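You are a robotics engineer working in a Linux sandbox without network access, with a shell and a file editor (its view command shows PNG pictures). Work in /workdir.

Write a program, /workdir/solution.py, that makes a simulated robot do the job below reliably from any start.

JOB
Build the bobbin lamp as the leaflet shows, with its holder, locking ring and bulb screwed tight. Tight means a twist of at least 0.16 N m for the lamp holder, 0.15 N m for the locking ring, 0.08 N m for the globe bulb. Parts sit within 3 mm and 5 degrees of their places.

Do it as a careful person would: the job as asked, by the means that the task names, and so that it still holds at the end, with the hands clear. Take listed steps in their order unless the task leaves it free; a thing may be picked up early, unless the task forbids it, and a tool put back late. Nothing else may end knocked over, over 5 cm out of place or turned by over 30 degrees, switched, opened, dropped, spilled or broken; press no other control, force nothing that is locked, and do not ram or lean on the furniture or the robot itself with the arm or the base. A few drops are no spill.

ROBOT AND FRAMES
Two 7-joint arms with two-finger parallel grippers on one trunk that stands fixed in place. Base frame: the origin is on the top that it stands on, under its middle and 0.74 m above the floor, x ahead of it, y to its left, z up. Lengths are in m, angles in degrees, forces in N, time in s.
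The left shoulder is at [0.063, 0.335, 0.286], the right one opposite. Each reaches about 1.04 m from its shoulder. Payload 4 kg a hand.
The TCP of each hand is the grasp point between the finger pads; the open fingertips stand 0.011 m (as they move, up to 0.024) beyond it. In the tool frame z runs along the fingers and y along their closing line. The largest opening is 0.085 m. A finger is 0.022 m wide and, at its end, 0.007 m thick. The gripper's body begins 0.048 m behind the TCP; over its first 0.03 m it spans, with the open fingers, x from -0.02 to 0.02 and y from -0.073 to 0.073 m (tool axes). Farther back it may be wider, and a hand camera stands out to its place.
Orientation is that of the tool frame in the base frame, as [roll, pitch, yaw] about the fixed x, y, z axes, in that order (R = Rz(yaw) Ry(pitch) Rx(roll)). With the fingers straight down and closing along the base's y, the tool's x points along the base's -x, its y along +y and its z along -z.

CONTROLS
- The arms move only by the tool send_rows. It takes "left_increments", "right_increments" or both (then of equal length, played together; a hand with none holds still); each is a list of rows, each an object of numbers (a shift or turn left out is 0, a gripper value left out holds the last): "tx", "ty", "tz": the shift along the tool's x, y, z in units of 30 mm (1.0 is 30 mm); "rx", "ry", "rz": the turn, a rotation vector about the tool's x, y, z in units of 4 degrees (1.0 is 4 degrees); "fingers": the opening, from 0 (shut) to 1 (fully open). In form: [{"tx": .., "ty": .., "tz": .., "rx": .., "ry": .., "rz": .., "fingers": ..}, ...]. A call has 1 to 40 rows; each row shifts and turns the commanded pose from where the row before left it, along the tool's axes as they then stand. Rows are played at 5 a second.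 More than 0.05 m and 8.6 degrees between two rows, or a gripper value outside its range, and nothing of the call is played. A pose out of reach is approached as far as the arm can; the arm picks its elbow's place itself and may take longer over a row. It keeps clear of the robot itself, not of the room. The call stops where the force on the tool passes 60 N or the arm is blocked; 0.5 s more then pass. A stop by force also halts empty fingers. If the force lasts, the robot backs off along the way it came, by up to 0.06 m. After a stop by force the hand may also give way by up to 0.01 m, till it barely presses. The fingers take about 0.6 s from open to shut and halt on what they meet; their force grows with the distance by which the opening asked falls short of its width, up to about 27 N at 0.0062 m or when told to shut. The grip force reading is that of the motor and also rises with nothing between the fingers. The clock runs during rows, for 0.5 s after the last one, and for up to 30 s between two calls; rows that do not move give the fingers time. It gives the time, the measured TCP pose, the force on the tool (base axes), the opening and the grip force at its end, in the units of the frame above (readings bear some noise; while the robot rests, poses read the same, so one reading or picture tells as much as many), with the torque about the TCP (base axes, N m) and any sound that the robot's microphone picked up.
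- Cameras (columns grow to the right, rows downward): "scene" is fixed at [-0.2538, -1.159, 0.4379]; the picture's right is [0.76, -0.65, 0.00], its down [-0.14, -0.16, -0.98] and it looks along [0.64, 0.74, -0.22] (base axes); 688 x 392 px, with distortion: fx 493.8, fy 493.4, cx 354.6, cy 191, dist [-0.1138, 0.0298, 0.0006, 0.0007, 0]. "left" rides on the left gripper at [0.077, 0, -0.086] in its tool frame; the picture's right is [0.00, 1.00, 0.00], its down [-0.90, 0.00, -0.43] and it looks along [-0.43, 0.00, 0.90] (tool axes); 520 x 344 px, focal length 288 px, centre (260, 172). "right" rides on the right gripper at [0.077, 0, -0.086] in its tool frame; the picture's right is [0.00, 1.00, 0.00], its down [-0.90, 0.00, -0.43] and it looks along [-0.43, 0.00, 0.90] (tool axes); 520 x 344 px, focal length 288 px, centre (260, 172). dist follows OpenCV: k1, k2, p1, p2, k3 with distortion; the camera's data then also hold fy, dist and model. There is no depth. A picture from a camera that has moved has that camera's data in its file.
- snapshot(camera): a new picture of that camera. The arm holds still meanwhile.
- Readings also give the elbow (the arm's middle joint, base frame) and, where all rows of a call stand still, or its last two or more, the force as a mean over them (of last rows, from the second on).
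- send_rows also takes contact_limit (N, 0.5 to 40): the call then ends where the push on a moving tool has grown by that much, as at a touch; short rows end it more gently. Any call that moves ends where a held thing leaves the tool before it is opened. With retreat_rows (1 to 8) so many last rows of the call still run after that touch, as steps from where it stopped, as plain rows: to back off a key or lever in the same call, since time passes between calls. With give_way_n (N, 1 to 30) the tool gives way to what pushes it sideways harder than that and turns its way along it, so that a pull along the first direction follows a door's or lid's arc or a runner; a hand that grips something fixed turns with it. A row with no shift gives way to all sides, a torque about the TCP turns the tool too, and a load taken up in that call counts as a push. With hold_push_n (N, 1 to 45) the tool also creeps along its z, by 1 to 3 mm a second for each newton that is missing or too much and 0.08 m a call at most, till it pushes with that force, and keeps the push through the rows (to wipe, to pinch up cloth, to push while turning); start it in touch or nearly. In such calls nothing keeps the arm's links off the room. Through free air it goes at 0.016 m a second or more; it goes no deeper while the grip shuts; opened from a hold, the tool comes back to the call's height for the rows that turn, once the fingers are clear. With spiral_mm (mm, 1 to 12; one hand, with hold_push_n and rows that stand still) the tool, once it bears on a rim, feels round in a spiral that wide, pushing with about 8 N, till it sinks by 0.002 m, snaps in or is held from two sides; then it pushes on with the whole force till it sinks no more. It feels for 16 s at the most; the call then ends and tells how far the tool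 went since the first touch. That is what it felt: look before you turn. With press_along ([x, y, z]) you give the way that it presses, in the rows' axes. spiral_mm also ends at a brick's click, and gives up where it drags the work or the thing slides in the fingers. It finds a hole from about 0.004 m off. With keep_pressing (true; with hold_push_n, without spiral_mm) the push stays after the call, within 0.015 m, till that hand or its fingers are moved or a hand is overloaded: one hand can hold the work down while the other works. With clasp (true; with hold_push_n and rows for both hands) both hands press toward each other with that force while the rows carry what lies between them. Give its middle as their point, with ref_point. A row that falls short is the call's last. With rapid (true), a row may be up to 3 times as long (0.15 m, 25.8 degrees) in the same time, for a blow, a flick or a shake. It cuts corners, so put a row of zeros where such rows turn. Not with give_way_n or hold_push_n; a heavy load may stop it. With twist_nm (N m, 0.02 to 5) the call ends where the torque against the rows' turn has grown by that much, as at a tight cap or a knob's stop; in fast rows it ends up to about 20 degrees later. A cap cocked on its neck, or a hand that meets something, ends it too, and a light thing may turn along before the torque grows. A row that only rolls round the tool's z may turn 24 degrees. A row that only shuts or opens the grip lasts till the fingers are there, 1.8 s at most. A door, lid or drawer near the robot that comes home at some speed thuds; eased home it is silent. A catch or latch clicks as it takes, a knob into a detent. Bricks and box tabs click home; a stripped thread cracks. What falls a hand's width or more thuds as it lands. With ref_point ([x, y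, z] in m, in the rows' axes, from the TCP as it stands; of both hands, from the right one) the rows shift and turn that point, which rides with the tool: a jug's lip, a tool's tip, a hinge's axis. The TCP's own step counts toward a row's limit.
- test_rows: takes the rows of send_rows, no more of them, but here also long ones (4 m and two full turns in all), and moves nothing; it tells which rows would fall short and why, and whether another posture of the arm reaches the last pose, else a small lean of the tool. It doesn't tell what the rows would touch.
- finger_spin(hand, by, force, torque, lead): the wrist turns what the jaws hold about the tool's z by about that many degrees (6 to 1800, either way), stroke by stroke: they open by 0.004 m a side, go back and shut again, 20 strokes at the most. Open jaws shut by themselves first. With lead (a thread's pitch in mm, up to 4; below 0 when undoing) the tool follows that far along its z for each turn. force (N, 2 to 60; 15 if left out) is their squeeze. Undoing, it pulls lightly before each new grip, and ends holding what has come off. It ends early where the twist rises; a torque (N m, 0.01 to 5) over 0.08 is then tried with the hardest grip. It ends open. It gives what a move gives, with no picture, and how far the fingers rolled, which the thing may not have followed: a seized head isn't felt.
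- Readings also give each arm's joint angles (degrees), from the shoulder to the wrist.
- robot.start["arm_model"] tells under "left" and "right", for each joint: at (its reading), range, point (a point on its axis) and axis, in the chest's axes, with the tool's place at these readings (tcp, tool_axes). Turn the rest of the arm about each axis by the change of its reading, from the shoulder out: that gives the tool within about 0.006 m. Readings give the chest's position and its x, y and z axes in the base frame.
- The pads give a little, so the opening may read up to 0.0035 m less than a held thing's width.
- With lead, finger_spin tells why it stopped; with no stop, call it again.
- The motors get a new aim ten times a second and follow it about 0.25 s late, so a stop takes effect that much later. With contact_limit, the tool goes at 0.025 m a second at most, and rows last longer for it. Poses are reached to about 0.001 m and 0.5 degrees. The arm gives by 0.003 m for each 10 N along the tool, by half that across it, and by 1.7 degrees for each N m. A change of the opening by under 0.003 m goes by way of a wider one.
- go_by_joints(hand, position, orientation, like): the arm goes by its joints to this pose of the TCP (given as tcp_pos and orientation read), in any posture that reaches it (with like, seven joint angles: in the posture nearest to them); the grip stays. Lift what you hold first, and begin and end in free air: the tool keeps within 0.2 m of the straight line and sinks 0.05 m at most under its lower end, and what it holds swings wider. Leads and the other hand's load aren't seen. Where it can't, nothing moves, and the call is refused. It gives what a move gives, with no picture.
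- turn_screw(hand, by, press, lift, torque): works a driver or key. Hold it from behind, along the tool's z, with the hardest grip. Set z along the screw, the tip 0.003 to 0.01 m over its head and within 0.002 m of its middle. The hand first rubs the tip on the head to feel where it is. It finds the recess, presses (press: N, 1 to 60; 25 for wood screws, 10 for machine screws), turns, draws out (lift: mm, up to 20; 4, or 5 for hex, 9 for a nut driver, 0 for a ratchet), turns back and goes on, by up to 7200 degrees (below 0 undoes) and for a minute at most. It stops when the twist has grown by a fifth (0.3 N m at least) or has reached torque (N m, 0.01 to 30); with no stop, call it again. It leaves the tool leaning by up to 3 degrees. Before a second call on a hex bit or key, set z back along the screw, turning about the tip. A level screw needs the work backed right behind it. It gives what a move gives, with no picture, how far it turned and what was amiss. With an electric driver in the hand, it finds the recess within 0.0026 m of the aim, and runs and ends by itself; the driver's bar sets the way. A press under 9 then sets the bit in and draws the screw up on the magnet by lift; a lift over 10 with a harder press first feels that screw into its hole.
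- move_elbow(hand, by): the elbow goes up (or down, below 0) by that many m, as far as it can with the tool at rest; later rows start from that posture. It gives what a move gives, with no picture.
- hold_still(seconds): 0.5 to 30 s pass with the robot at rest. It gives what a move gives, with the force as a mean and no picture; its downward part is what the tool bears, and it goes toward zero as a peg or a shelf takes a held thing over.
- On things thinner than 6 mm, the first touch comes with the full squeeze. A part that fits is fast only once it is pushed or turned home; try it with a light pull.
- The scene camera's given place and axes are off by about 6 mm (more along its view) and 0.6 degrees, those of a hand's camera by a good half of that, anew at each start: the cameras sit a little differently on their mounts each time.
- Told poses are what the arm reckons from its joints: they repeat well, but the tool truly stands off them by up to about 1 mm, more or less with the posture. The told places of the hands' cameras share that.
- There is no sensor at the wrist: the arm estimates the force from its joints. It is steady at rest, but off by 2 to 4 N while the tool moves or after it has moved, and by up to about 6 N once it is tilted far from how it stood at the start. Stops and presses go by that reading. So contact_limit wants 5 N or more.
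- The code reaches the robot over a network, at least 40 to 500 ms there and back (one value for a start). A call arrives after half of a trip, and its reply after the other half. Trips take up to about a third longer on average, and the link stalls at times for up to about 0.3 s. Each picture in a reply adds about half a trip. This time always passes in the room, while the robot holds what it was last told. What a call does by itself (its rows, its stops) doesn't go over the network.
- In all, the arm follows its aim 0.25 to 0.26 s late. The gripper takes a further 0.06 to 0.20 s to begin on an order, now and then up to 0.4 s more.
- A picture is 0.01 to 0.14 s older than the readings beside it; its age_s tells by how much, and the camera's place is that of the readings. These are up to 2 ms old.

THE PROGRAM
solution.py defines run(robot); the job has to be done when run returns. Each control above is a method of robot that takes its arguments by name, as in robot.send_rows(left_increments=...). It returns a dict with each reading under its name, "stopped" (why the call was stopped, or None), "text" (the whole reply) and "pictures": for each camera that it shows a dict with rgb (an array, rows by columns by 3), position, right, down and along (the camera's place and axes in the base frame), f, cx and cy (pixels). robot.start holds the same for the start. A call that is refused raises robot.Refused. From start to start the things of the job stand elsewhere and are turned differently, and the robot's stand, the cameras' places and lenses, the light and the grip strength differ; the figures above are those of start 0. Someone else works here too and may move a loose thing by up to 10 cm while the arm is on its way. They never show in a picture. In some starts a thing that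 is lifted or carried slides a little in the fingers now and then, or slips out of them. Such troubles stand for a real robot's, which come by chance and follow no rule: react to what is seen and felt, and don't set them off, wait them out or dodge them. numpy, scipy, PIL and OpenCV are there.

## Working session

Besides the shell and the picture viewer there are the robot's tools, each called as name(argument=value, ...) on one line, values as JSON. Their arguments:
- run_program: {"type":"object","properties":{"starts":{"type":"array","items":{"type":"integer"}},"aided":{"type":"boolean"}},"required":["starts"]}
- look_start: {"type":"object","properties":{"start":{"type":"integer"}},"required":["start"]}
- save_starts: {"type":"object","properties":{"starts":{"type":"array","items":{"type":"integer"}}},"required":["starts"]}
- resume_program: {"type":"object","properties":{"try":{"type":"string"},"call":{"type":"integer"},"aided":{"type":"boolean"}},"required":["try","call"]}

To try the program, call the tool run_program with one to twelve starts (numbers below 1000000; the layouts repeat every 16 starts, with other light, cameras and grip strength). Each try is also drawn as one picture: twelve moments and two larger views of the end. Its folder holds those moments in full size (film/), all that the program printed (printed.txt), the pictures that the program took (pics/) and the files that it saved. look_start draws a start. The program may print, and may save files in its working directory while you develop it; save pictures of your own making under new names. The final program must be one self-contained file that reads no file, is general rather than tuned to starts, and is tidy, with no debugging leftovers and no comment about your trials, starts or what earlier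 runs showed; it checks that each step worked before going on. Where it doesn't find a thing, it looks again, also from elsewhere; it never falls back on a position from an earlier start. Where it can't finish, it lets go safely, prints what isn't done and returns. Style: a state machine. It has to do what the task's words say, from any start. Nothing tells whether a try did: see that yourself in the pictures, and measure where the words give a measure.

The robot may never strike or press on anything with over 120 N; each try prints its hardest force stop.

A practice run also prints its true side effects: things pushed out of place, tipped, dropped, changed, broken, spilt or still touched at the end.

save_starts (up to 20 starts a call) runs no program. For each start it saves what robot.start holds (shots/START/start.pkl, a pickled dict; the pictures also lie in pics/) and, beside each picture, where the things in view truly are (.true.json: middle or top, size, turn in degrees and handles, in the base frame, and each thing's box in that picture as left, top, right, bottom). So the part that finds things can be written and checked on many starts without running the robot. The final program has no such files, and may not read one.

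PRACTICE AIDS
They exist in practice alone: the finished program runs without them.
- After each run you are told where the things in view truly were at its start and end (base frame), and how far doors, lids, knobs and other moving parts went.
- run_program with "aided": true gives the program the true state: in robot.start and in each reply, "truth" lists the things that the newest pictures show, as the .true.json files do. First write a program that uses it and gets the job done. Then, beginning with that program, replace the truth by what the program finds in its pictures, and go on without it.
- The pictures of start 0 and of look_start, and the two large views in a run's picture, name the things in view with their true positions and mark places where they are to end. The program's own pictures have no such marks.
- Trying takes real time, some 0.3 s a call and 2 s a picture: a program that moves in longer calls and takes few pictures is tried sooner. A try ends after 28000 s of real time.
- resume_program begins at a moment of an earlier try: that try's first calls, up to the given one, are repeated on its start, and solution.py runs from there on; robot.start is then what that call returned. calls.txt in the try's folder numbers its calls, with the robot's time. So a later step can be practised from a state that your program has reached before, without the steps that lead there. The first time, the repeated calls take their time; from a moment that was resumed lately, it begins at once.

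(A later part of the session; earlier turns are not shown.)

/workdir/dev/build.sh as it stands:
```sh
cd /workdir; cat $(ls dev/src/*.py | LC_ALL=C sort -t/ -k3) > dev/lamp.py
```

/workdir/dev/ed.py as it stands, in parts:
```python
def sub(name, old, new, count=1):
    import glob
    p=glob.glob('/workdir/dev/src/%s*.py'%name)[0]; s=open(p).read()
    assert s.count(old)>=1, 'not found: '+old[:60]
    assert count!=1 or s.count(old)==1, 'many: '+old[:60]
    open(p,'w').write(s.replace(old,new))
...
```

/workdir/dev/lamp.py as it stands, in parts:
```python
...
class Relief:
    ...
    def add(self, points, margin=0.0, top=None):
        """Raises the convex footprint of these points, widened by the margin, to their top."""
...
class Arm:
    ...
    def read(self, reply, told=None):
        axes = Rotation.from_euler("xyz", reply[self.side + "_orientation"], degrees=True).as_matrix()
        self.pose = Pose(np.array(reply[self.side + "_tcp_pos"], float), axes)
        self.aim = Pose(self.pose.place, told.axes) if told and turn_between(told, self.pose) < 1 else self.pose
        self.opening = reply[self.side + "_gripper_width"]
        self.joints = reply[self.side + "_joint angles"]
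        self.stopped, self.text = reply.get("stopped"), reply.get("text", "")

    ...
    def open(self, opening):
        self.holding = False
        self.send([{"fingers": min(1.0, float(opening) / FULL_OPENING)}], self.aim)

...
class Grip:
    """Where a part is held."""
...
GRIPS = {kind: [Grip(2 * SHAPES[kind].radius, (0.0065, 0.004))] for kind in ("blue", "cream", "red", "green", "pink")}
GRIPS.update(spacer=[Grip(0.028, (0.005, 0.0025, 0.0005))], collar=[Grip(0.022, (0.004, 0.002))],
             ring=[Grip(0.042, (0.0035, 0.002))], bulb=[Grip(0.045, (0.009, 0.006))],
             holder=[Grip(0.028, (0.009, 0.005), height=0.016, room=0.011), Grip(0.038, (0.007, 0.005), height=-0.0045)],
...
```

```bash
cd /workdir && sed -n 1,290p dev/src/i_job.py
```

```text
# ---------------------------------------------------------------- the job

@dataclass
class Thread:
    pitch: float     # mm
    turns: float
    torque: float    # N m
    force: float     # N


@dataclass
class Step:
    """A step of the leaflet: the part, the height at which it ends, what it goes on, and its thread."""
    name: str
    kind: str
    seat: float
    post: str = "rod"
    thread: Thread = None

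    @property
    def rest(self):
        """The height at which the part comes to rest before it is screwed."""
        return self.seat + (self.thread.pitch * MM * self.thread.turns if self.thread else 0)


STEPS = [Step("blue bobbin", "blue", 0.050), Step("first spacer", "spacer", 0.064),
         Step("cream bobbin", "cream", 0.078), Step("second spacer", "spacer", 0.092),
         Step("red bobbin", "red", 0.106), Step("third spacer", "spacer", 0.120),
         Step("green bobbin", "green", 0.134), Step("fourth spacer", "spacer", 0.148),
         Step("pink bobbin", "pink", 0.162), Step("neck collar", "collar", 0.178),
         Step("lamp holder", "holder", 0.214, "rod", Thread(1.0, 3.0, 0.28, 20)),
         Step("shade", "shade", 0.241, "holder"),
         Step("locking ring", "ring", 0.226, "holder", Thread(3.0, 2.0, 0.26, 20)),
         Step("globe bulb", "bulb", 0.278, "holder", Thread(2.8, 1.9, 0.16, 15))]


def eye_pose(eye, heading, tilt):
    axes = facing(heading, tilt)
    return Pose(np.array(eye) - axes @ CAMERA_AT, axes)


OVERVIEW = [eye_pose((0.42, -0.17, 0.43), 180, 0), eye_pose((0.56, -0.15, 0.45), 180, -15),
            eye_pose((0.73, -0.17, 0.43), 180, -35), eye_pose((0.58, -0.22, 0.46), 110, -30)]
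SECOND_OVERVIEW = [eye_pose((0.66, -0.28, 0.47), 230, -25), eye_pose((0.5, -0.1, 0.5), 200, -20),
                   eye_pose((0.36, -0.25, 0.48), 130, -15)]
HALF_HIDDEN = 0.0013  # a part between the fingers is this much nearer to the camera than its fit says
LONGEST_SLIDE = 0.088  # down the rod, once a part is let go
MOST_TRIES, MOST_STATES = 10, 120


class State(Enum):
    """The states of the job; each is done by the method of its name, which returns the next."""
    MAKE_ROOM, SURVEY, CHOOSE, SEARCH, APPROACH, CLOSE_IN, GRASP, CARRY, INSERT, SCREW, CHECK = range(11)
    SET_DOWN, RECOVER, LEAVE, GIVE_UP, END = range(11, 16)


class Job:
    def __init__(self, robot):
        self.robot = robot
        self.arm, self.other_arm = Arm(robot, "right"), Arm(robot, "left")
        self.mount = np.zeros(6)
        self.gains = self.bench = self.stock = None
        self.todo, self.lamp, self.shunned = list(STEPS), [], []
        self.target = self.plan = self.load = None
        self.tries = self.states = self.misfits = 0
        self.tight = False
        self.trouble = None

    def run(self):
        state = State.MAKE_ROOM
        while state is not State.END:
            try:
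                self.states += 1
                if self.states == MOST_STATES:
                    raise Stuck("it makes no headway")
                state = getattr(self, state.name.lower())()
            except Slipped:
                state = State.RECOVER
            except (Stuck, self.robot.Refused) as trouble:
                state = State.END if self.trouble else State.GIVE_UP
                self.trouble = self.trouble or str(trouble)
        if self.todo:
            print(f"Stopped, as {self.trouble}. Not done: {', '.join(step.name for step in self.todo)}.")
        else:
            print("The lamp is built.")

    # ------------------------------------------------------------ helpers

    @property
    def step(self):
        return self.todo[0]

    @property
    def post(self):
        return next(part for part in self.lamp if part.kind == self.step.post)

    @property
    def entry(self):
        """The height at which the part meets the top of its post."""
        lead = HUB_BOTTOM if self.step.kind == "shade" else SHAPES[self.step.kind].bottom
        return self.post.pose.place[2] + self.post.shape.top - lead

    @property
    def lamp_top(self):
        return max(part.pose.place[2] + part.shape.top for part in self.lamp)

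    @property
    def held(self):
        """The held part's pose in the base frame."""
        return self.arm.pose * self.load.pose

    def on_post(self, height):
        return np.r_[self.post.pose.place[:2], height]

    def wanted(self):
        return Counter(step.kind for step in self.todo[bool(self.load):])

    def candidates(self):
        """The loose parts for the step at hand; none unless those for the later steps are there as well."""
        count = self.wanted()[self.step.kind]
        known = [part for part in self.stock.likeliest(self.step.kind, count) if part.score > Stock.FAIR]
        return known if len(known) == count else []

    def room(self, without=None):
        loose = [part for kind, count in self.wanted().items() for part in self.stock.likeliest(kind, count)]
        return Room(self.bench, [part for part in loose if not part.same(without)], self.lamp, self.shunned)

    def failed(self, what):
        print(f"{self.step.name if self.todo else 'leaving'}: {what}")
        self.tries += 1
        if self.tries > MOST_TRIES and not self.trouble:
            raise Stuck(f"the {self.step.name} went wrong too often")

    def look(self):
        view = self.arm.look()
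        if self.gains is not None:
            self.gains = view.balance(self.gains)
        view.remount(self.mount, 3)
        return view

    def look_round(self):
        """Takes a picture into the stock. Returns the parts of the wanted kind that it shows."""
        return [part for part in self.stock.update(self.look(), self.wanted(), self.lamp) if part.kind == self.step.kind]

    def target_stayed(self, leeway):
        """Looks for the target and takes the nearest such part for it. Tells whether it lies as it did."""
        before = self.target
        self.target = min(self.look_round(), key=before.distance, default=before)
        return self.target is not before and self.target.distance(before) < leeway and (
            before.kind == "bulb" or angle(self.target.pose.z, before.pose.z) < 15)

    def travel(self, goal, opening=None):
        """Goes to a pose over all that is in the way. Tells whether it got there."""
        arm = self.arm
        for _ in range(2):
            arm.raise_elbow()
            arm.follow(route(arm.aim, goal, self.room(), max(arm.opening, opening or 0), self.load), opening=opening)
            if np.linalg.norm(arm.pose.place - goal.place) < 0.005 and turn_between(arm.pose, goal) < 3:
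                return True
            self.rise(0.04)
        self.shunned.append(goal)
        self.failed("the arm does not get through")
        return False

    def rise(self, height):
        self.arm.follow([reachable(bearing(self.arm.aim.shifted(height * UP)))], step=0.02)

    def hand_for(self, axes, place):
        """The hand's pose with these axes that brings the held part to a place."""
        return Pose(place - axes @ self.load.pose.place, axes)

    def bring(self, *heights, **options):
        """Moves the held part along the axis of its post through these heights."""
        self.arm.follow([self.arm.aim.shifted(self.on_post(height) - self.held.place) for height in heights], **options)

    def hook_on(self, axes):
        """Tips the shade toward the hand, hooks the low edge of its hub's hole against the holder and rights it there."""
        inward = unit(self.load.pose.place[1] * axes[:, 1] * [1, 1, 0])
        hub = self.load.pose.of([0, 0, HUB_BOTTOM])
        poses = []
        for across, height, tilt in ((-7, 9, 10), (-7, 4, 10), (-7, -2, 10), (3, -2.5, 10), (3, -3, 6), (3, -4, 2), (2, -4.5, 0)):
            tipped = turn(np.radians(tilt) * np.cross(inward, UP)) @ axes
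            poses.append(Pose(self.on_post(self.entry + HUB_BOTTOM + height * MM) + across * MM * inward - tipped @ hub, tipped))
        self.arm.follow(poses[:2])
        self.arm.follow(poses[2:], step=0.0015)

    def let_go(self):
        """Opens the fingers. Returns the part as it was held."""
        part, self.load = replace(self.load, pose=self.held), None
        self.arm.open(self.plan.hold.grip.opening)
        return part

    def placing_on_post(self, hold, room):
        step = self.step
        slides_down = step.post == "rod" and not step.thread
        return plan_placing(hold, Pose(self.on_post(step.rest)), self.lamp_top + 0.02 - hold.part.shape.bottom, room,
                            min(self.entry - step.rest - 0.008, LONGEST_SLIDE) if slides_down else 0.0)

    def plan_to_take(self, part, most_turn=360):
        """The best grasp of a part, above all one in which it can go on its post; None where none is free."""
        room = self.room(without=part)

        def later(hold):
            placing = self.placing_on_post(hold, room)
            return placing.cost if placing else 14

        return plan_grasp(part, room, 0 if self.step.thread else -20, later, self.arm.aim, most_turn)

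    def back_off(self):
        """Gives up a grasp and goes back along its lane."""
        self.shunned.append(self.plan.lane[0])
        self.arm.follow(self.plan.lane[1 if self.arm.pose.place[2] < self.plan.lane[1].place[2] else 2:])

    def free_spots(self, room, extent):
        """Free spots on the board for a part of this extent, well spread, the handiest first."""
        footprint = np.vstack([circle(extent * share) for share in (0, 0.5, 1)])
        grid = [self.bench.board.of([x / 50, y / 50, 0]) for x, y in product(range(-15, 17), range(-5, 6))]
        grid.sort(key=lambda spot: np.linalg.norm(spot - self.arm.aim.place) + 2 * abs(spot[0] - self.post.middle[0]))
        spots = []
        for spot in grid:
            if (np.linalg.norm((spot - self.post.middle)[:2]) > 0.14 + extent
                    and room.wide.floor.at(spot + footprint).max() < BOARD_SIZE[2] + MM
                    and all(np.linalg.norm(spot - other) > 0.05 for other in spots)):
                spots.append(spot)
        return spots

    def lane_to_free_spot(self):
        """The hand's poses that lower the held part to where it can best be taken anew, or None."""
        room, load = self.room(), self.load
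        spots = self.free_spots(room, max(load.shape.radius, -load.shape.bottom))
        as_it_lay, lanes = self.plan.lane[0].axes @ load.pose.axes, []
        for drop, axes, spot in product((0.002, 0.008), (np.eye(3), as_it_lay), spots):
            spot = np.r_[spot[:2], self.bench.resting(load.kind, Pose(spot, axes))]
            placing = plan_placing(Hold(load, self.plan.hold.grip), Pose(spot, axes), spot[2] + 0.08, room, drop)
            if placing:
                lanes.append([self.hand_for(placing.axes, spot + height * UP) for height in (0.08, 0.03, -0.002)])
                anew = self.plan_to_take(Part(load.kind, Pose(spot, placing.axes @ load.pose.axes)))
                if anew and self.placing_on_post(anew.hold, room):
                    return lanes[-1]
        return lanes[0] if lanes else None

    def fit_load(self, view):
        """Finds how the part sits in the fingers. Tells whether the picture bears that out."""
        best = fit_held(view, self.load.kind, self.load.pose)
        if best.score < 0.75:
            rivals = [fit_held(view, best.kind, self.load.pose.nudged(slide)) for slide in SLIDES]
            rival = max(rivals, key=lambda part: part.score)
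            best = rival if rival.score > 1.3 * best.score else best
        if best.score > 0.3:
            self.load = best
        return best.score > 0.3

    def fit_post(self, view):
        """Finds where plinth and post stand now, as the plinth has a little play."""
        if self.load.kind != "shade":
            view.paint(view.free, (view.hand * self.load.pose).of(self.load.shape.skin), 0, 2)
        at_foot = copy(view)
        at_foot.free = view.free.copy()
        for part in self.lamp:
            view.paint(at_foot.free, part.pose.of(part.shape.skin), 0, 3)
        plinth, post = self.bench.plinth, self.post
        for reach in (4, 3, 2, 2):
            shift = plinth.place - self.bench.plinth.place
            found = sum(part_edges(view, post.kind, post.pose.shifted(shift), reach), [plinth_edges(at_foot, plinth, reach)])

            def moved(step):
                return plinth.nudged(np.array([step[0], step[1], 0, 0, 0, step[2]]))

            def misses(step):
                return np.concatenate([edges.misses(view.project((moved(step) * plinth.inverse()).of(edges.points)))
                                       for edges in found])

            weights = np.concatenate([edges.weights for edges in found])
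            plinth = moved(robust_step(misses, weights, 3, 0.6 * reach,
                                       lambda step: np.r_[(shift[:2] + step[:2]) / 0.0003, step[2] / 0.01]))
        self.lamp = [replace(part, pose=part.pose.shifted(plinth.place - self.bench.plinth.place)) for part in self.lamp]
        self.bench.plinth = plinth

    # ------------------------------------------------------------ states

    def make_room(self):
        """Takes the left arm out of the way and lifts the right one."""
        left, right = self.other_arm, self.arm
        left.follow([LEFT_REST])
        if np.linalg.norm(left.pose.place - LEFT_REST.place) > 0.03:
            raise Stuck("the left arm does not get out of the way")
        right.follow([right.aim.shifted(max(0.0, 0.35 - right.aim.place[2]) * UP)])
        if not (right.go_by_joints(OVERVIEW[0]) or right.follow([OVERVIEW[0]])):
```

```bash
cd /workdir && sed -n 291,560p dev/src/i_job.py
```

```text
            raise Stuck("the right arm does not get over the bench")
        return State.SURVEY

    def views_from(self, poses):
        views = []
        for pose in poses:
            self.arm.follow([reachable(numbers) for numbers in np.linspace(bearing(self.arm.aim), bearing(pose), 5)[1:]])
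            views.append(self.look())
            views[-1].remount(self.mount, 12)
        return views

    def survey(self):
        """Finds board, plinth and leaflet, learns from them how the camera sits, and takes stock of the parts."""
        views = []
        for poses in (OVERVIEW, SECOND_OVERVIEW):
            views += self.views_from(poses)
            board, self.gains = find_board(views)
            plinth = board and rectangle(views, "walnut", PLINTH_TOP, (PLINTH_WIDTH, PLINTH_WIDTH))
            if plinth:
                views += self.views_from([Pose(plinth.of([0, 0, ROD_TOP + 0.05]), facing(heading)) for heading in (100, 200, 300)])
                self.mount, board, plinth, share = calibrate(views, board, plinth)
                if share > 0.6:
                    break
                self.arm.follow([self.arm.aim.shifted(0.1 * UP)])
        else:
            raise Stuck("the board and the plinth were not found")
        for view in views:
            view.remount(self.mount, 3)
        self.bench = Bench(board, plinth, find_leaflet(views))
        self.stock, self.lamp = Stock(self.bench), [Part("rod", Pose(plinth.of([0, 0, ROD_TOP])))]
        for view in views:
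            self.stock.update(view, self.wanted(), self.lamp)
        return State.CHOOSE

    def choose(self):
        """Picks the part for the step at hand."""
        if not self.todo:
            return State.LEAVE
        if not self.candidates():
            return State.SEARCH
        self.target = min(self.candidates(), key=self.post.distance)
        return State.APPROACH

    def lookouts(self):
        """Poses to search from: round where the part was last, over the bench, and at the lamp's foot from all sides."""
        room = self.room()
        if self.target:
            yield vantage(self.target.middle * [1, 1, 0], 0.36, room, FULL_OPENING)
        yield from OVERVIEW + SECOND_OVERVIEW
        for heading in range(0, 360, 45):
            yield vantage(self.on_post(0.03), 0.34, room, FULL_OPENING, [heading], (50, 40, 60))
        for x, y in product((0.25, 0.5, 0.75, 1.0), (-0.3, 0.0)):
            yield vantage(np.array([x, y, 0.0]), 0.32, room, FULL_OPENING)

    def search(self):
        for pose in filter(None, self.lookouts()):
            self.travel(pose, FULL_OPENING)
            self.look_round()
            if self.candidates():
                return State.CHOOSE
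        raise Stuck(f"the {self.step.name} is nowhere to be seen")

    def approach(self):
        """Goes over the part and looks whether it still lies there."""
        self.plan = self.plan_to_take(self.target)
        if not self.plan:
            self.failed("no free grasp, looking again")
            self.stock.forget(self.target)
            return State.SEARCH
        if not self.travel(self.plan.lane[-1], self.plan.hold.grip.opening):
            return State.APPROACH
        before = self.target
        if self.target_stayed(0.008):
            return State.CLOSE_IN
        if self.target is before:
            self.stock.forget(before)
            return State.SEARCH
        return State.APPROACH

    def close_in(self):
        """Comes down to the part, with another look on the way, till the fingers are round it."""
        plan = self.plan_to_take(self.target, most_turn=25)
        if not plan:
            return State.APPROACH
        self.plan = plan
        there = self.arm.follow(plan.lane[:1:-1], opening=plan.hold.grip.opening) and self.target_stayed(0.005)
        plan = there and self.plan_to_take(self.target, most_turn=15)
        if plan:
            self.plan = plan
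            self.arm.follow(plan.lane[2::-1], step=0.005, opening=plan.hold.grip.opening, contact_limit=8)
            if np.linalg.norm(self.arm.pose.place - plan.lane[0].place) < 0.003:
                return State.GRASP
            self.failed("the fingers met something on the way down")
        self.back_off()
        return State.APPROACH

    def grasp(self):
        """Shuts the fingers on the part, if it is still between them, and lifts it."""
        grip, planned, kind = self.plan.hold.grip, self.plan.hold.part.pose, self.step.kind
        view = self.look()
        seen = refit(view, self.bench, self.target)
        if seen.distance(self.target) > 0.005 or confirm(view, kind, seen.pose) < 0.25:
            self.back_off()
            return State.APPROACH
        self.arm.shut()
        if not 0.9 * grip.width - 0.003 < self.arm.opening < grip.width + 0.004:
            self.failed("the grip missed")
            self.arm.open(grip.opening)
            self.back_off()
            return State.APPROACH
        held = view.hand.inverse() * seen.pose
        axis = unit(held.z * [1, 0, 1]) if kind != "bulb" else planned.z
        self.load = Part(kind, Pose(np.array([held.place[0], planned.place[1], held.place[2]]), swing(UP, axis)))
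        self.arm.holding, self.misfits = True, 0
        self.stock.forget(self.target)
        self.arm.follow(self.plan.lane[1:2], step=0.006)
        self.arm.follow(self.plan.lane[2:], step=0.025)
        return State.CARRY

    def carry(self):
        """Brings the part beside the top of its post, where one picture shows both."""
        placing = self.placing_on_post(Hold(self.load, self.plan.hold.grip), self.room())
        if not placing:
            return State.SET_DOWN
        aside = -unit(placing.axes[:, 0] * [1, 1, 0]) * min(self.load.shape.radius + 0.018, 0.045)
        height = max(self.post.pose.place[2] + self.post.shape.top + 0.02, self.lamp_top + 0.012) - self.load.shape.bottom
        if not self.travel(self.hand_for(placing.axes, self.on_post(height) + aside)):
            self.shunned.append(self.hand_for(placing.axes, self.on_post(height)))
            return State.CARRY
        view, before = self.look(), self.load
        if not self.fit_load(view):
            self.failed("it does not show in the fingers as it should")
            return State.SET_DOWN
        self.fit_post(view)
        nearer = HALF_HIDDEN * unit(view.camera.place - self.held.place) * [1, 1, 0]
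        self.load = replace(self.load, pose=self.load.pose.shifted(nearer @ view.hand.axes))
        return State.CARRY if angle(self.load.pose.z, before.pose.z) > 10 else State.INSERT

    def insert(self):
        """Lowers the part over its post, feeling for a touch, and lets go once it is well on."""
        step, arm, entry = self.step, self.arm, self.entry
        start = self.held.place[2]
        axes = swing(self.held.z, UP) @ arm.aim.axes
        drop = shortfall(self.hand_for(axes, self.on_post(step.rest)), self.plan.hold.grip, self.room())
        low = step.rest + (-0.001 if step.thread else drop + 0.0005)
        caught = max(entry - 0.007, low + 0.003)
        arm.follow([self.hand_for(axes, self.on_post(height)) for height in (start, entry + 0.009)], step=0.02)
        if step.kind == "shade":
            self.hook_on(axes)
            self.bring(entry - 0.011, step=0.002, contact_limit=6)
            self.fit_load(self.look())
        else:
            self.bring(entry + 0.003)
            self.bring(entry + 0.002, max(low, entry - 0.005), step=0.001, contact_limit=6)
            if self.held.place[2] > entry - 0.003:
                arm.feel_in(8)
        for _ in range(2):
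            if low + 0.002 < self.held.place[2] < entry - 0.003:
                arm.follow([arm.aim.shifted((low - self.held.place[2]) * UP)], step=0.004, contact_limit=7)
        if self.held.place[2] > caught:
            self.shunned.append(arm.aim)
            self.failed("it does not go on")
            arm.follow([arm.aim.shifted((start + 0.01 - min(entry, self.held.place[2])) * UP)], step=0.01)
            self.misfits += 1
            return State.CARRY if self.misfits < 2 else State.SET_DOWN
        self.let_go()
        return State.SCREW if step.thread else State.CHECK

    def screw(self):
        """Turns the part home with the hand upright, till the torque holds without further turning."""
        step, arm, thread, grip = self.step, self.arm, self.step.thread, GRIPS[self.step.kind][0]
        needed, rolled = 360 * thread.turns, 0.0

        def upright(height):
            across = arm.aim.axes[:, 1]
            place = self.on_post(height + grip.height - grip.depths[0] + fingertip(grip.width))
            return Pose(place, facing(np.degrees(np.arctan2(-across[0], across[1]))))

        if np.linalg.norm(arm.aim.place - upright(step.rest).place) > 0.04:
            if not self.travel(Pose(upright(step.rest + 0.08).place, OVERVIEW[0].axes), grip.opening):
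                return State.SCREW
        elif angle(arm.aim.z, -UP) > 5:
            arm.follow([arm.aim.shifted(-0.025 * arm.aim.z), upright(step.rest + 0.025)], step=0.01)
        for _ in range(6):
            height = max(step.seat, step.rest - rolled / 360 * thread.pitch * MM)
            arm.follow([upright(height)], step=0.005, opening=grip.opening)
            turned, resists = arm.spin(max(needed - rolled, 0) + 120, thread.force, thread.torque, thread.pitch)
            rolled += turned
            if resists and turned < 15:
                self.tight = rolled > 0.6 * needed
                if not self.tight:
                    self.failed("it jams before it is home")
                    arm.spin(-rolled - 90, thread.force, 2 * thread.torque, -thread.pitch)
                    arm.open(grip.opening)
                return State.CHECK
        self.failed("it does not get tight")
        return State.CHECK

    def check(self):
        """Draws the hand up and looks whether the part sits in its place."""
        step, arm = self.step, self.arm
        unscrewed = step.thread and not self.tight
        seat = Pose(self.on_post(step.rest if unscrewed else step.seat))
        top = max(self.lamp_top, seat.place[2] + SHAPES[step.kind].top)
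        arm.follow([arm.aim.shifted(max(0.01, top + 0.045 - arm.aim.place[2]) * UP)], step=0.025)
        for headings in (None, (210, 180), (120, 150), (280, 250)):
            if headings:
                self.travel(vantage(seat.place, 0.24, self.room(), FULL_OPENING, headings, (65, 55)) or OVERVIEW[1], FULL_OPENING)
            if sits_at(self.look(), step.kind, seat):
                break
        else:
            self.failed("it does not sit in its place")
            self.target, self.tight = Part(step.kind, seat), False
            return State.SEARCH
        if unscrewed:
            return State.SCREW
        self.lamp.append(Part(step.kind, seat))
        self.todo.pop(0)
        self.target, self.tight, self.shunned, self.tries, self.states = None, False, [], 0, 0
        return State.CHOOSE

    def set_down(self):
        """Stands the held part on a free spot of the board, or else where it was, to take it anew."""
        lane = self.lane_to_free_spot()
        if not lane:
            self.shunned.append(self.plan.lane[0])
            lane = self.plan.lane[::-1]
        if not self.travel(lane[0]):
            return State.SET_DOWN
        self.arm.follow(lane[1:], step=0.004, contact_limit=6)
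        self.target = self.let_go()
        self.arm.follow(lane[-2::-1], step=0.02)
        return State.SEARCH

    def recover(self):
        """Sees where a part that slipped has got to."""
        self.target = self.let_go()
        self.failed("it slipped out of the fingers")
        if self.target.spacing(self.post) < 0.012:
            return State.CHECK
        self.rise(0.04)
        return State.SEARCH

    def leave(self):
        self.travel(RIGHT_REST, FULL_OPENING)
        return State.END

    def give_up(self):
        for _ in range(3):
            if self.load:
                self.set_down()
        return State.LEAVE if self.bench else State.END


def run(robot):
    Job(robot).run()
```

```bash
cd /workdir && cat dev/t31.py && cat dev/ed.py && cat dev/debug.py
```

```text
# lying bulb / holder anywhere: can it be taken, and placed at once or after one set-down?
from t24 import *
kd=sys.argv[1];rng=np.random.default_rng(int(sys.argv[2]))
J=setup('031:252',268 if kd!='holder' else 268)
if kd=='holder': J.lamp=J.lamp[:11];J.todo=STEPS[10:]
if kd=='ring': J.lamp=J.lamp[:13];J.todo=STEPS[12:]
C=Counter();T=0
for i in range(int(sys.argv[3])):
    xy=rng.uniform([.2,-.36],[.95,0.0]);h=rng.uniform(0,360)
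    if abs(xy-[.58,-.151]).max()<.09: continue
    ax=swing(UP,about_z(h)@about_y(float(sys.argv[4]))@UP);P=Pose(np.r_[xy,0],ax);P.place[2]=J.bench.resting(kd,P)
    J.load=None;J.stock.parts=[];J.arm.aim=OVERVIEW[1];p=Part(kd,P);t=time.time();g=J.plan_to_take(p)
    a=lambda g:round(-np.degrees(np.arctan2(g.hold.part.pose.z[0],-g.hold.part.pose.z[2])))
    if not g: r='none'
    elif J.placing_on_post(g.hold,J.room()): r='direct'
    else:
        J.plan=g;J.load=g.hold.part;J.arm.aim=g.lane[-1];lane=J.lane_to_free_spot()
        if not lane: r='nospot'
        else:
            g2=J.plan_to_take(Part(kd,(lane[-1]*J.load.pose).shifted(.002*UP)));r='staged' if g2 and J.placing_on_post(g2.hold,J.room()) else 'stuck'
    C[r]+=1;T=max(T,time.time()-t)
    if r not in('direct','staged'): print(r,xy.round(3),round(h),g and a(g))
print(kd,C,'max t',round(T))
def sub(name, old, new, count=1):
    import glob
    p=glob.glob('/workdir/dev/src/%s*.py'%name)[0]; s=open(p).read()
    assert s.count(old)>=1, 'not found: '+old[:60]
    assert count!=1 or s.count(old)==1, 'many: '+old[:60]
    open(p,'w').write(s.replace(old,new))
def between(name, first, after, new):
    import glob
    p=glob.glob('/workdir/dev/src/%s*.py'%name)[0]; s=open(p).read()
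    i=s.index(first); j=s.index(after,i+1) if after else len(s)
    open(p,'w').write(s[:i]+new+s[j:])


# ======== debug wrapper (never part of the final program)
import pickle as _pk, time as _time, traceback as _tb
_LOG = open("log.txt", "w", buffering=1)
_NAME = {0.052: 'blue', 0.048: 'cream', 0.044: 'red', 0.041: 'green', 0.037: 'pink'}
_D = dict(clock=0.0, truth=None, n=0, views=[], state='', job=None, last=None)
def _kind(t):
    n = t['name']
    if 'bobbin' in n: return _NAME.get(t['size'][0], n)
    return {'brass spacer': 'spacer', 'neck collar': 'collar', 'leaf shade': 'shade', 'lamp holder': 'holder', 'locking ring': 'ring', 'globe bulb': 'bulb', 'lamp plinth': 'plinth'}.get(n, n)
def _say(*a): print('%5.0f' % _D['clock'], *a, file=_LOG)
def _v(x, k=1e3, d=1): return '(' + ','.join('%.*f' % (d, k * y) for y in x) + ')'
def _true(kind, place):
    ts = [t for t in _D['truth'] or [] if _kind(t) == kind]
    return min(ts, key=lambda t: np.linalg.norm(np.array(t['centre']) - place), default=None)
def _err(kind, pose):
    c = pose.of([0, 0, -0.015 if kind == 'bulb' else 0]); t = _true(kind, c)
    return '' if t is None else 'err%s tilt %.0f/%d' % (_v(c - t['centre']), angle(pose.z, UP), t['tilt'])
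class _Robot:
    def __init__(s, r): s.r = r; s.start = r.start; s.Refused = r.Refused
    def __getattr__(s, name):
        def call(**k):
            try: o = getattr(s.r, name)(**k)
            except s.r.Refused as e:
                _say('   REFUSED', name, str(e)[:200]); raise
            _D['n'] += 1; _D['clock'] = o.get('clock', _D['clock'])
            if name == 'snapshot': _D['truth'] = o.get('truth'); _D['pic'] = o['pictures']['right']
            else:
                _D['last'] = o
                ex = [l for l in o['text'].split('\n') if not l.startswith(('left_', 'right_', 'chest', 'clock', 'stops so', 'right joints allow', 'left joints allow'))]
                ex = ' '.join(ex).replace('stopped: None', '').replace(' (right hand)', '').replace('the force on the tool changed by as much as was asked', 'TOUCH').strip(); ex = re.sub('; the commanded pose.*', '', ex)
                if o.get('stopped') or 'reach' in ex or 'heard' in ex or name != 'send_rows' or 'spiral_mm' in k or 'left_increments' in k:
                    _say('   #%d %s' % (_D['n'], name), _v(o['right_tcp_pos']), 'F', _v(o['right_contact_force'], 1), 'w%.1f' % (o['right_gripper_width'] * 1e3), 'q', _v(o['right_joint angles'], 1, 0), ex[:330], o['left_elbow'] if 'left_increments' in k else '')
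            return o
        return call
def _wrap(cls, name, after, before=None):
    f = getattr(cls, name)
    def g(self, *a, **k):
        if before: before(self)
        r = f(self, *a, **k); after(self, r, *a); return r
    setattr(cls, name, g)
def _enter(st):
    def b(j):
        _D['state'] = st; _D['job'] = j
        _say('%s %s #%d' % (st.upper(), j.step.kind if j.todo else '', _D['n']), 'q3=%.0f' % j.arm.joints[2] if abs(j.arm.joints[2]) > 8 else '')
    return b
for _s in State:
    if _s is not State.END: _wrap(Job, _s.name.lower(), lambda *a: None, _enter(_s.name.lower()))
def _look(j, v):
    _D['views'].append(dict(n=_D['n'], state=_D['state'], pic=_D['pic'], hand=(v.hand.place, v.hand.axes), opening=v.opening, mount=j.mount, gains=j.gains, truth=_D['truth'],
        kind=j.step.kind if j.todo else None, load=j.load and (j.load.kind, j.load.pose.place, j.load.pose.axes), target=j.target and (j.target.kind, j.target.pose.place, j.target.pose.axes),
        lamp=[(p.kind, p.pose.place) for p in j.lamp], bench=j.bench and (j.bench.board.place, j.bench.board.axes, j.bench.plinth.place, j.bench.plinth.axes, j.bench.leaflet)))
_wrap(Job, 'look', _look)
_wrap(Job, 'failed', lambda j, r, w: None, None)
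_f = Job.failed
def _failed(j, w): _say('  !! FAILED', w); _f(j, w)
Job.failed = _failed
_wrap(Job, 'survey', lambda j, r: _say('   mount', _v(j.mount), 'plinth', _v(j.bench.plinth.place), ' '.join('%s:%.2f' % (p.kind[:3], p.score) for p in j.stock.parts)))
_wrap(Job, 'target_stayed', lambda j, r, l: _say('   #%d seen' % _D['n'], r, _v(j.target.pose.place, 1e3, 0), 's%.2f' % j.target.score, _err(j.target.kind, j.target.pose)))
def _plan(j, g, *a):
    if g is None: _say('   NO PLAN')
    elif j.plan is None or turn_between(j.plan.lane[0], g.lane[0]) > 5 or np.linalg.norm(j.plan.hold.part.pose.place - g.hold.part.pose.place) > 1e-4:
        h = g.hold.part.pose
        _say('   plan a%.0f roll%.0f held%s way%s' % (-np.degrees(np.arctan2(h.z[0], -h.z[2])), bearing(g.lane[0])[5], _v(h.place), _v(unit(g.lane[-1].place - g.lane[1].place), 1)))
_wrap(Job, 'plan_to_take', _plan)
_wrap(Job, 'fit_load', lambda j, r, v: _say('   #%d load' % _D['n'], r, 's%.2f' % j.load.score, _v(j.load.pose.place), 'a%.0f' % -np.degrees(np.arctan2(j.load.pose.z[0], -j.load.pose.z[2])), _err(j.load.kind, v.hand * j.load.pose), 'w%.1f' % (v.opening * 1e3)))
def _post(j, r, v):
    t = _true('plinth' if j.step.post == 'rod' else 'holder', j.post.pose.place)
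    _say('   post', _v(j.post.pose.place[:2]), 'err' + _v(j.post.pose.place[:2] - t['centre'][:2]) if t else '')
_wrap(Job, 'fit_post', _post)
_wrap(Arm, 'shut', lambda a, r: _say('   shut w%.1f' % (a.opening * 1e3), 'off', _v(a.pose.place - _D['job'].plan.lane[0].place)))
_wrap(Job, 'bring', lambda j, r, *h: _say('   #%d bring' % _D['n'], _v(j.held.place - j.on_post(h[-1])), 'to %.1f' % (h[-1] * 1e3), 'F', _v(_D['last']['right_contact_force'], 1)))
_s0 = sits_at
def sits_at(view, kind, seat):
    pose = fit_part(view, kind, seat, upright_prior(seat.place, 0.002, 0.0005), (6, 4, 3, 2)); r = _s0(view, kind, seat)
    _say('   #%d sits' % _D['n'], r, _v(pose.place - seat.place), 'o%.2f v%.2f' % edge_support(view, kind, pose)[:2], 'f%.2f' % filling(view, kind, pose))
    return r
_wrap(Job, 'let_go', lambda *a: None, lambda j: _say('   open at', _v(j.held.place - j.on_post(0)), 'F', _v(_D['last']['right_contact_force'], 1)))
def run(robot):
    t0 = _time.time()
    try:
        Job(_Robot(robot)).run()
    except Exception:
        _say(_tb.format_exc()); print(_tb.format_exc()[-600:])
    _say('real %.0f s, cpu %.0f s' % (_time.time() - t0, _time.process_time()))
    _pk.dump(_D['views'], open('views.pkl', 'wb'))
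```

```bash
cd /workdir/dev && (time python t31.py ring 1 120 0) 2>&1 | tail -25 && python - <<'E'
from ed import *
sub('h_plan','ring=[Grip(0.042, (0.0035, 0.002))]','ring=[Grip(0.042, (0.0035, 0.002, 0.0005))]')
sub('h_plan','collar=[Grip(0.022, (0.004, 0.002))]','collar=[Grip(0.022, (0.004, 0.002, 0.0005))]')
E
sh build.sh; cd /workdir/dev; (time python t31.py ring 1 120 0) 2>&1 | tail -25
```

```text
none [ 0.929 -0.081] 285 None
none [ 0.57 -0.01] 103 None
none [ 0.879 -0.354] 109 None
none [ 0.916 -0.073] 242 None
none [ 0.674 -0.138] 12 None
ring Counter({'direct': 87, 'staged': 16, 'none': 5}) max t 2

real	0m55.694s
user	0m54.743s
sys	0m1.109s
none [ 0.57 -0.01] 103 None
none [ 0.879 -0.354] 109 None
none [ 0.674 -0.138] 12 None
ring Counter({'direct': 90, 'staged': 15, 'none': 3}) max t 3

real	1m13.361s
user	1m12.371s
sys	0m1.156s
```

```bash
cd /workdir && awk 'length>120{print FILENAME":"FNR": "length": "$0}' dev/src/*.py; python - <<'E'
import ast,re
src=open('/workdir/dev/lamp.py').read()
t=ast.parse(src)
names=set()
for n in ast.walk(t):
    if isinstance(n,(ast.FunctionDef,ast.ClassDef)): names.add(n.name)
    if isinstance(n,ast.Import): names|={a.asname or a.name for a in n.names}
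    if isinstance(n,ast.ImportFrom): names|={a.asname or a.name for a in n.names}
    if isinstance(n,ast.Name) and isinstance(n.ctx,ast.Store): names.add(n.id)
    if isinstance(n,ast.Attribute) and isinstance(n.ctx,ast.Store): names.add(n.attr)
    if isinstance(n,ast.arg): names.add(n.arg)
for k in sorted(names):
    if len(re.findall(r'\b%s\b'%re.escape(k),src))<2: print('once',k)
# unused locals
for f in ast.walk(t):
    if isinstance(f,ast.FunctionDef):
        st={n.id for n in ast.walk(f) if isinstance(n,ast.Name) and isinstance(n.ctx,ast.Store)}|{a.arg for a in f.args.args}
        ld={n.id for n in ast.walk(f) if isinstance(n,ast.Name) and isinstance(n.ctx,ast.Load)}
        u=st-ld-{'_','self'}
        if u: print(f.name,u)
E
```

```text
dev/src/d_bench.py:8: 121:                     for radius, z in ((0.004, BOARD_SIZE[2] + 0.002), (0.004, PLINTH_TOP - 0.002), (0.002, PLINTH_TOP))])
dev/src/d_bench.py:77: 123:     sides = [np.linspace(a, b, int(np.linalg.norm(b - a) / 0.012))[1:-1] for a, b in zip(corners, np.roll(corners, -1, 0))]
dev/src/d_bench.py:111: 121:             return np.concatenate([edges.misses(view.project(shifts[k].of(edges.points), view.mounted(mount + step[:6])))
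dev/src/f_parts.py:95: 121:     """The support for a part's outline, the share of it that is visible, and the support for its hole, if that shows."""
dev/src/f_parts.py:115: 136:     fill = min(1, view.tone(shape.tones[0])[inside].mean() / {"shade": 0.5, "holder": 0.5, "bulb": 0.65, "cream": 0.65}.get(kind, 0.85))
dev/src/f_parts.py:264: 124:             fresh += [refit(view, self.bench, part) for part in self.parts if part.kind == kind and part.shown(view) > 0.25]
dev/src/f_parts.py:267: 122:                 if all(part.shown(view) > 0.95 and new.score > 1.15 * part.score for part in filter(new.same, borne_out)):
dev/src/g_arm.py:28: 123:     hand = [-np.arctan2(rest[1, 2], rest[0, 2]), np.arccos(np.clip(rest[2, 2], -1, 1)), np.arctan2(rest[2, 1], rest[2, 0])]
dev/src/h_plan.py:7: 128:     grid = np.stack(np.meshgrid(*[np.linspace(a, b, int((b - a) / spacing) + 2) for a, b in zip(low, high)]), -1).reshape(-1, 3)
dev/src/h_plan.py:71: 126:         return strain(pose) + 2 * sum(np.linalg.norm((pose.place - other.place)[:2]) < 0.05 and turn_between(pose, other) < 25
dev/src/h_plan.py:115: 125:     count = int(max(np.linalg.norm(change[:3]) / 0.025, np.degrees(np.linalg.norm(change[3:5])) / 5, abs(change[5]) / 5)) + 2
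dev/src/h_plan.py:155: 121:              holder=[Grip(0.028, (0.009, 0.005), height=0.016, room=0.011), Grip(0.038, (0.007, 0.005), height=-0.0045)],
dev/src/h_plan.py:228: 121:     return max(0.0, 0.001 - room.tight.gap(np.vstack([arm_points(hand, width) for width in (grip.width, grip.opening)])))
dev/src/i_job.py:145: 121:         return [part for part in self.stock.update(self.look(), self.wanted(), self.lamp) if part.kind == self.step.kind]
dev/src/i_job.py:179: 122:         """Tips the shade toward the hand, hooks the low edge of its hub's hole against the holder and rights it there."""
dev/src/i_job.py:183: 130:         for across, height, tilt in ((-7, 9, 10), (-7, 4, 10), (-7, -2, 10), (3, -2.5, 10), (3, -3, 6), (3, -4, 2), (2, -4.5, 0)):
dev/src/i_job.py:185: 129:             poses.append(Pose(self.on_post(self.entry + HUB_BOTTOM + height * MM) + across * MM * inward - tipped @ hub, tipped))
dev/src/i_job.py:266: 125:             found = sum(part_edges(view, post.kind, post.pose.shifted(shift), reach), [plinth_edges(at_foot, plinth, reach)])
dev/src/i_job.py:278: 121:         self.lamp = [replace(part, pose=part.pose.shifted(plinth.place - self.bench.plinth.place)) for part in self.lamp]
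dev/src/i_job.py:297: 121:             self.arm.follow([reachable(numbers) for numbers in np.linspace(bearing(self.arm.aim), bearing(pose), 5)[1:]])
dev/src/i_job.py:310: 131:                 views += self.views_from([Pose(plinth.of([0, 0, ROD_TOP + 0.05]), facing(heading)) for heading in (100, 200, 300)])
dev/src/i_job.py:335: 121:         """Poses to search from: round where the part was last, over the bench, and at the lamp's foot from all sides."""
dev/src/i_job.py:416: 122:         height = max(self.post.pose.place[2] + self.post.shape.top + 0.02, self.lamp_top + 0.012) - self.load.shape.bottom
dev/src/i_job.py:498: 130:                 self.travel(vantage(seat.place, 0.24, self.room(), FULL_OPENING, headings, (65, 55)) or OVERVIEW[1], FULL_OPENING)
once CAMERA_LOOK
once __mul__
once approach
once carry
once check
once choose
once close_in
once give_up
once insert
once leave
once make_room
once recover
once screw
once survey
```

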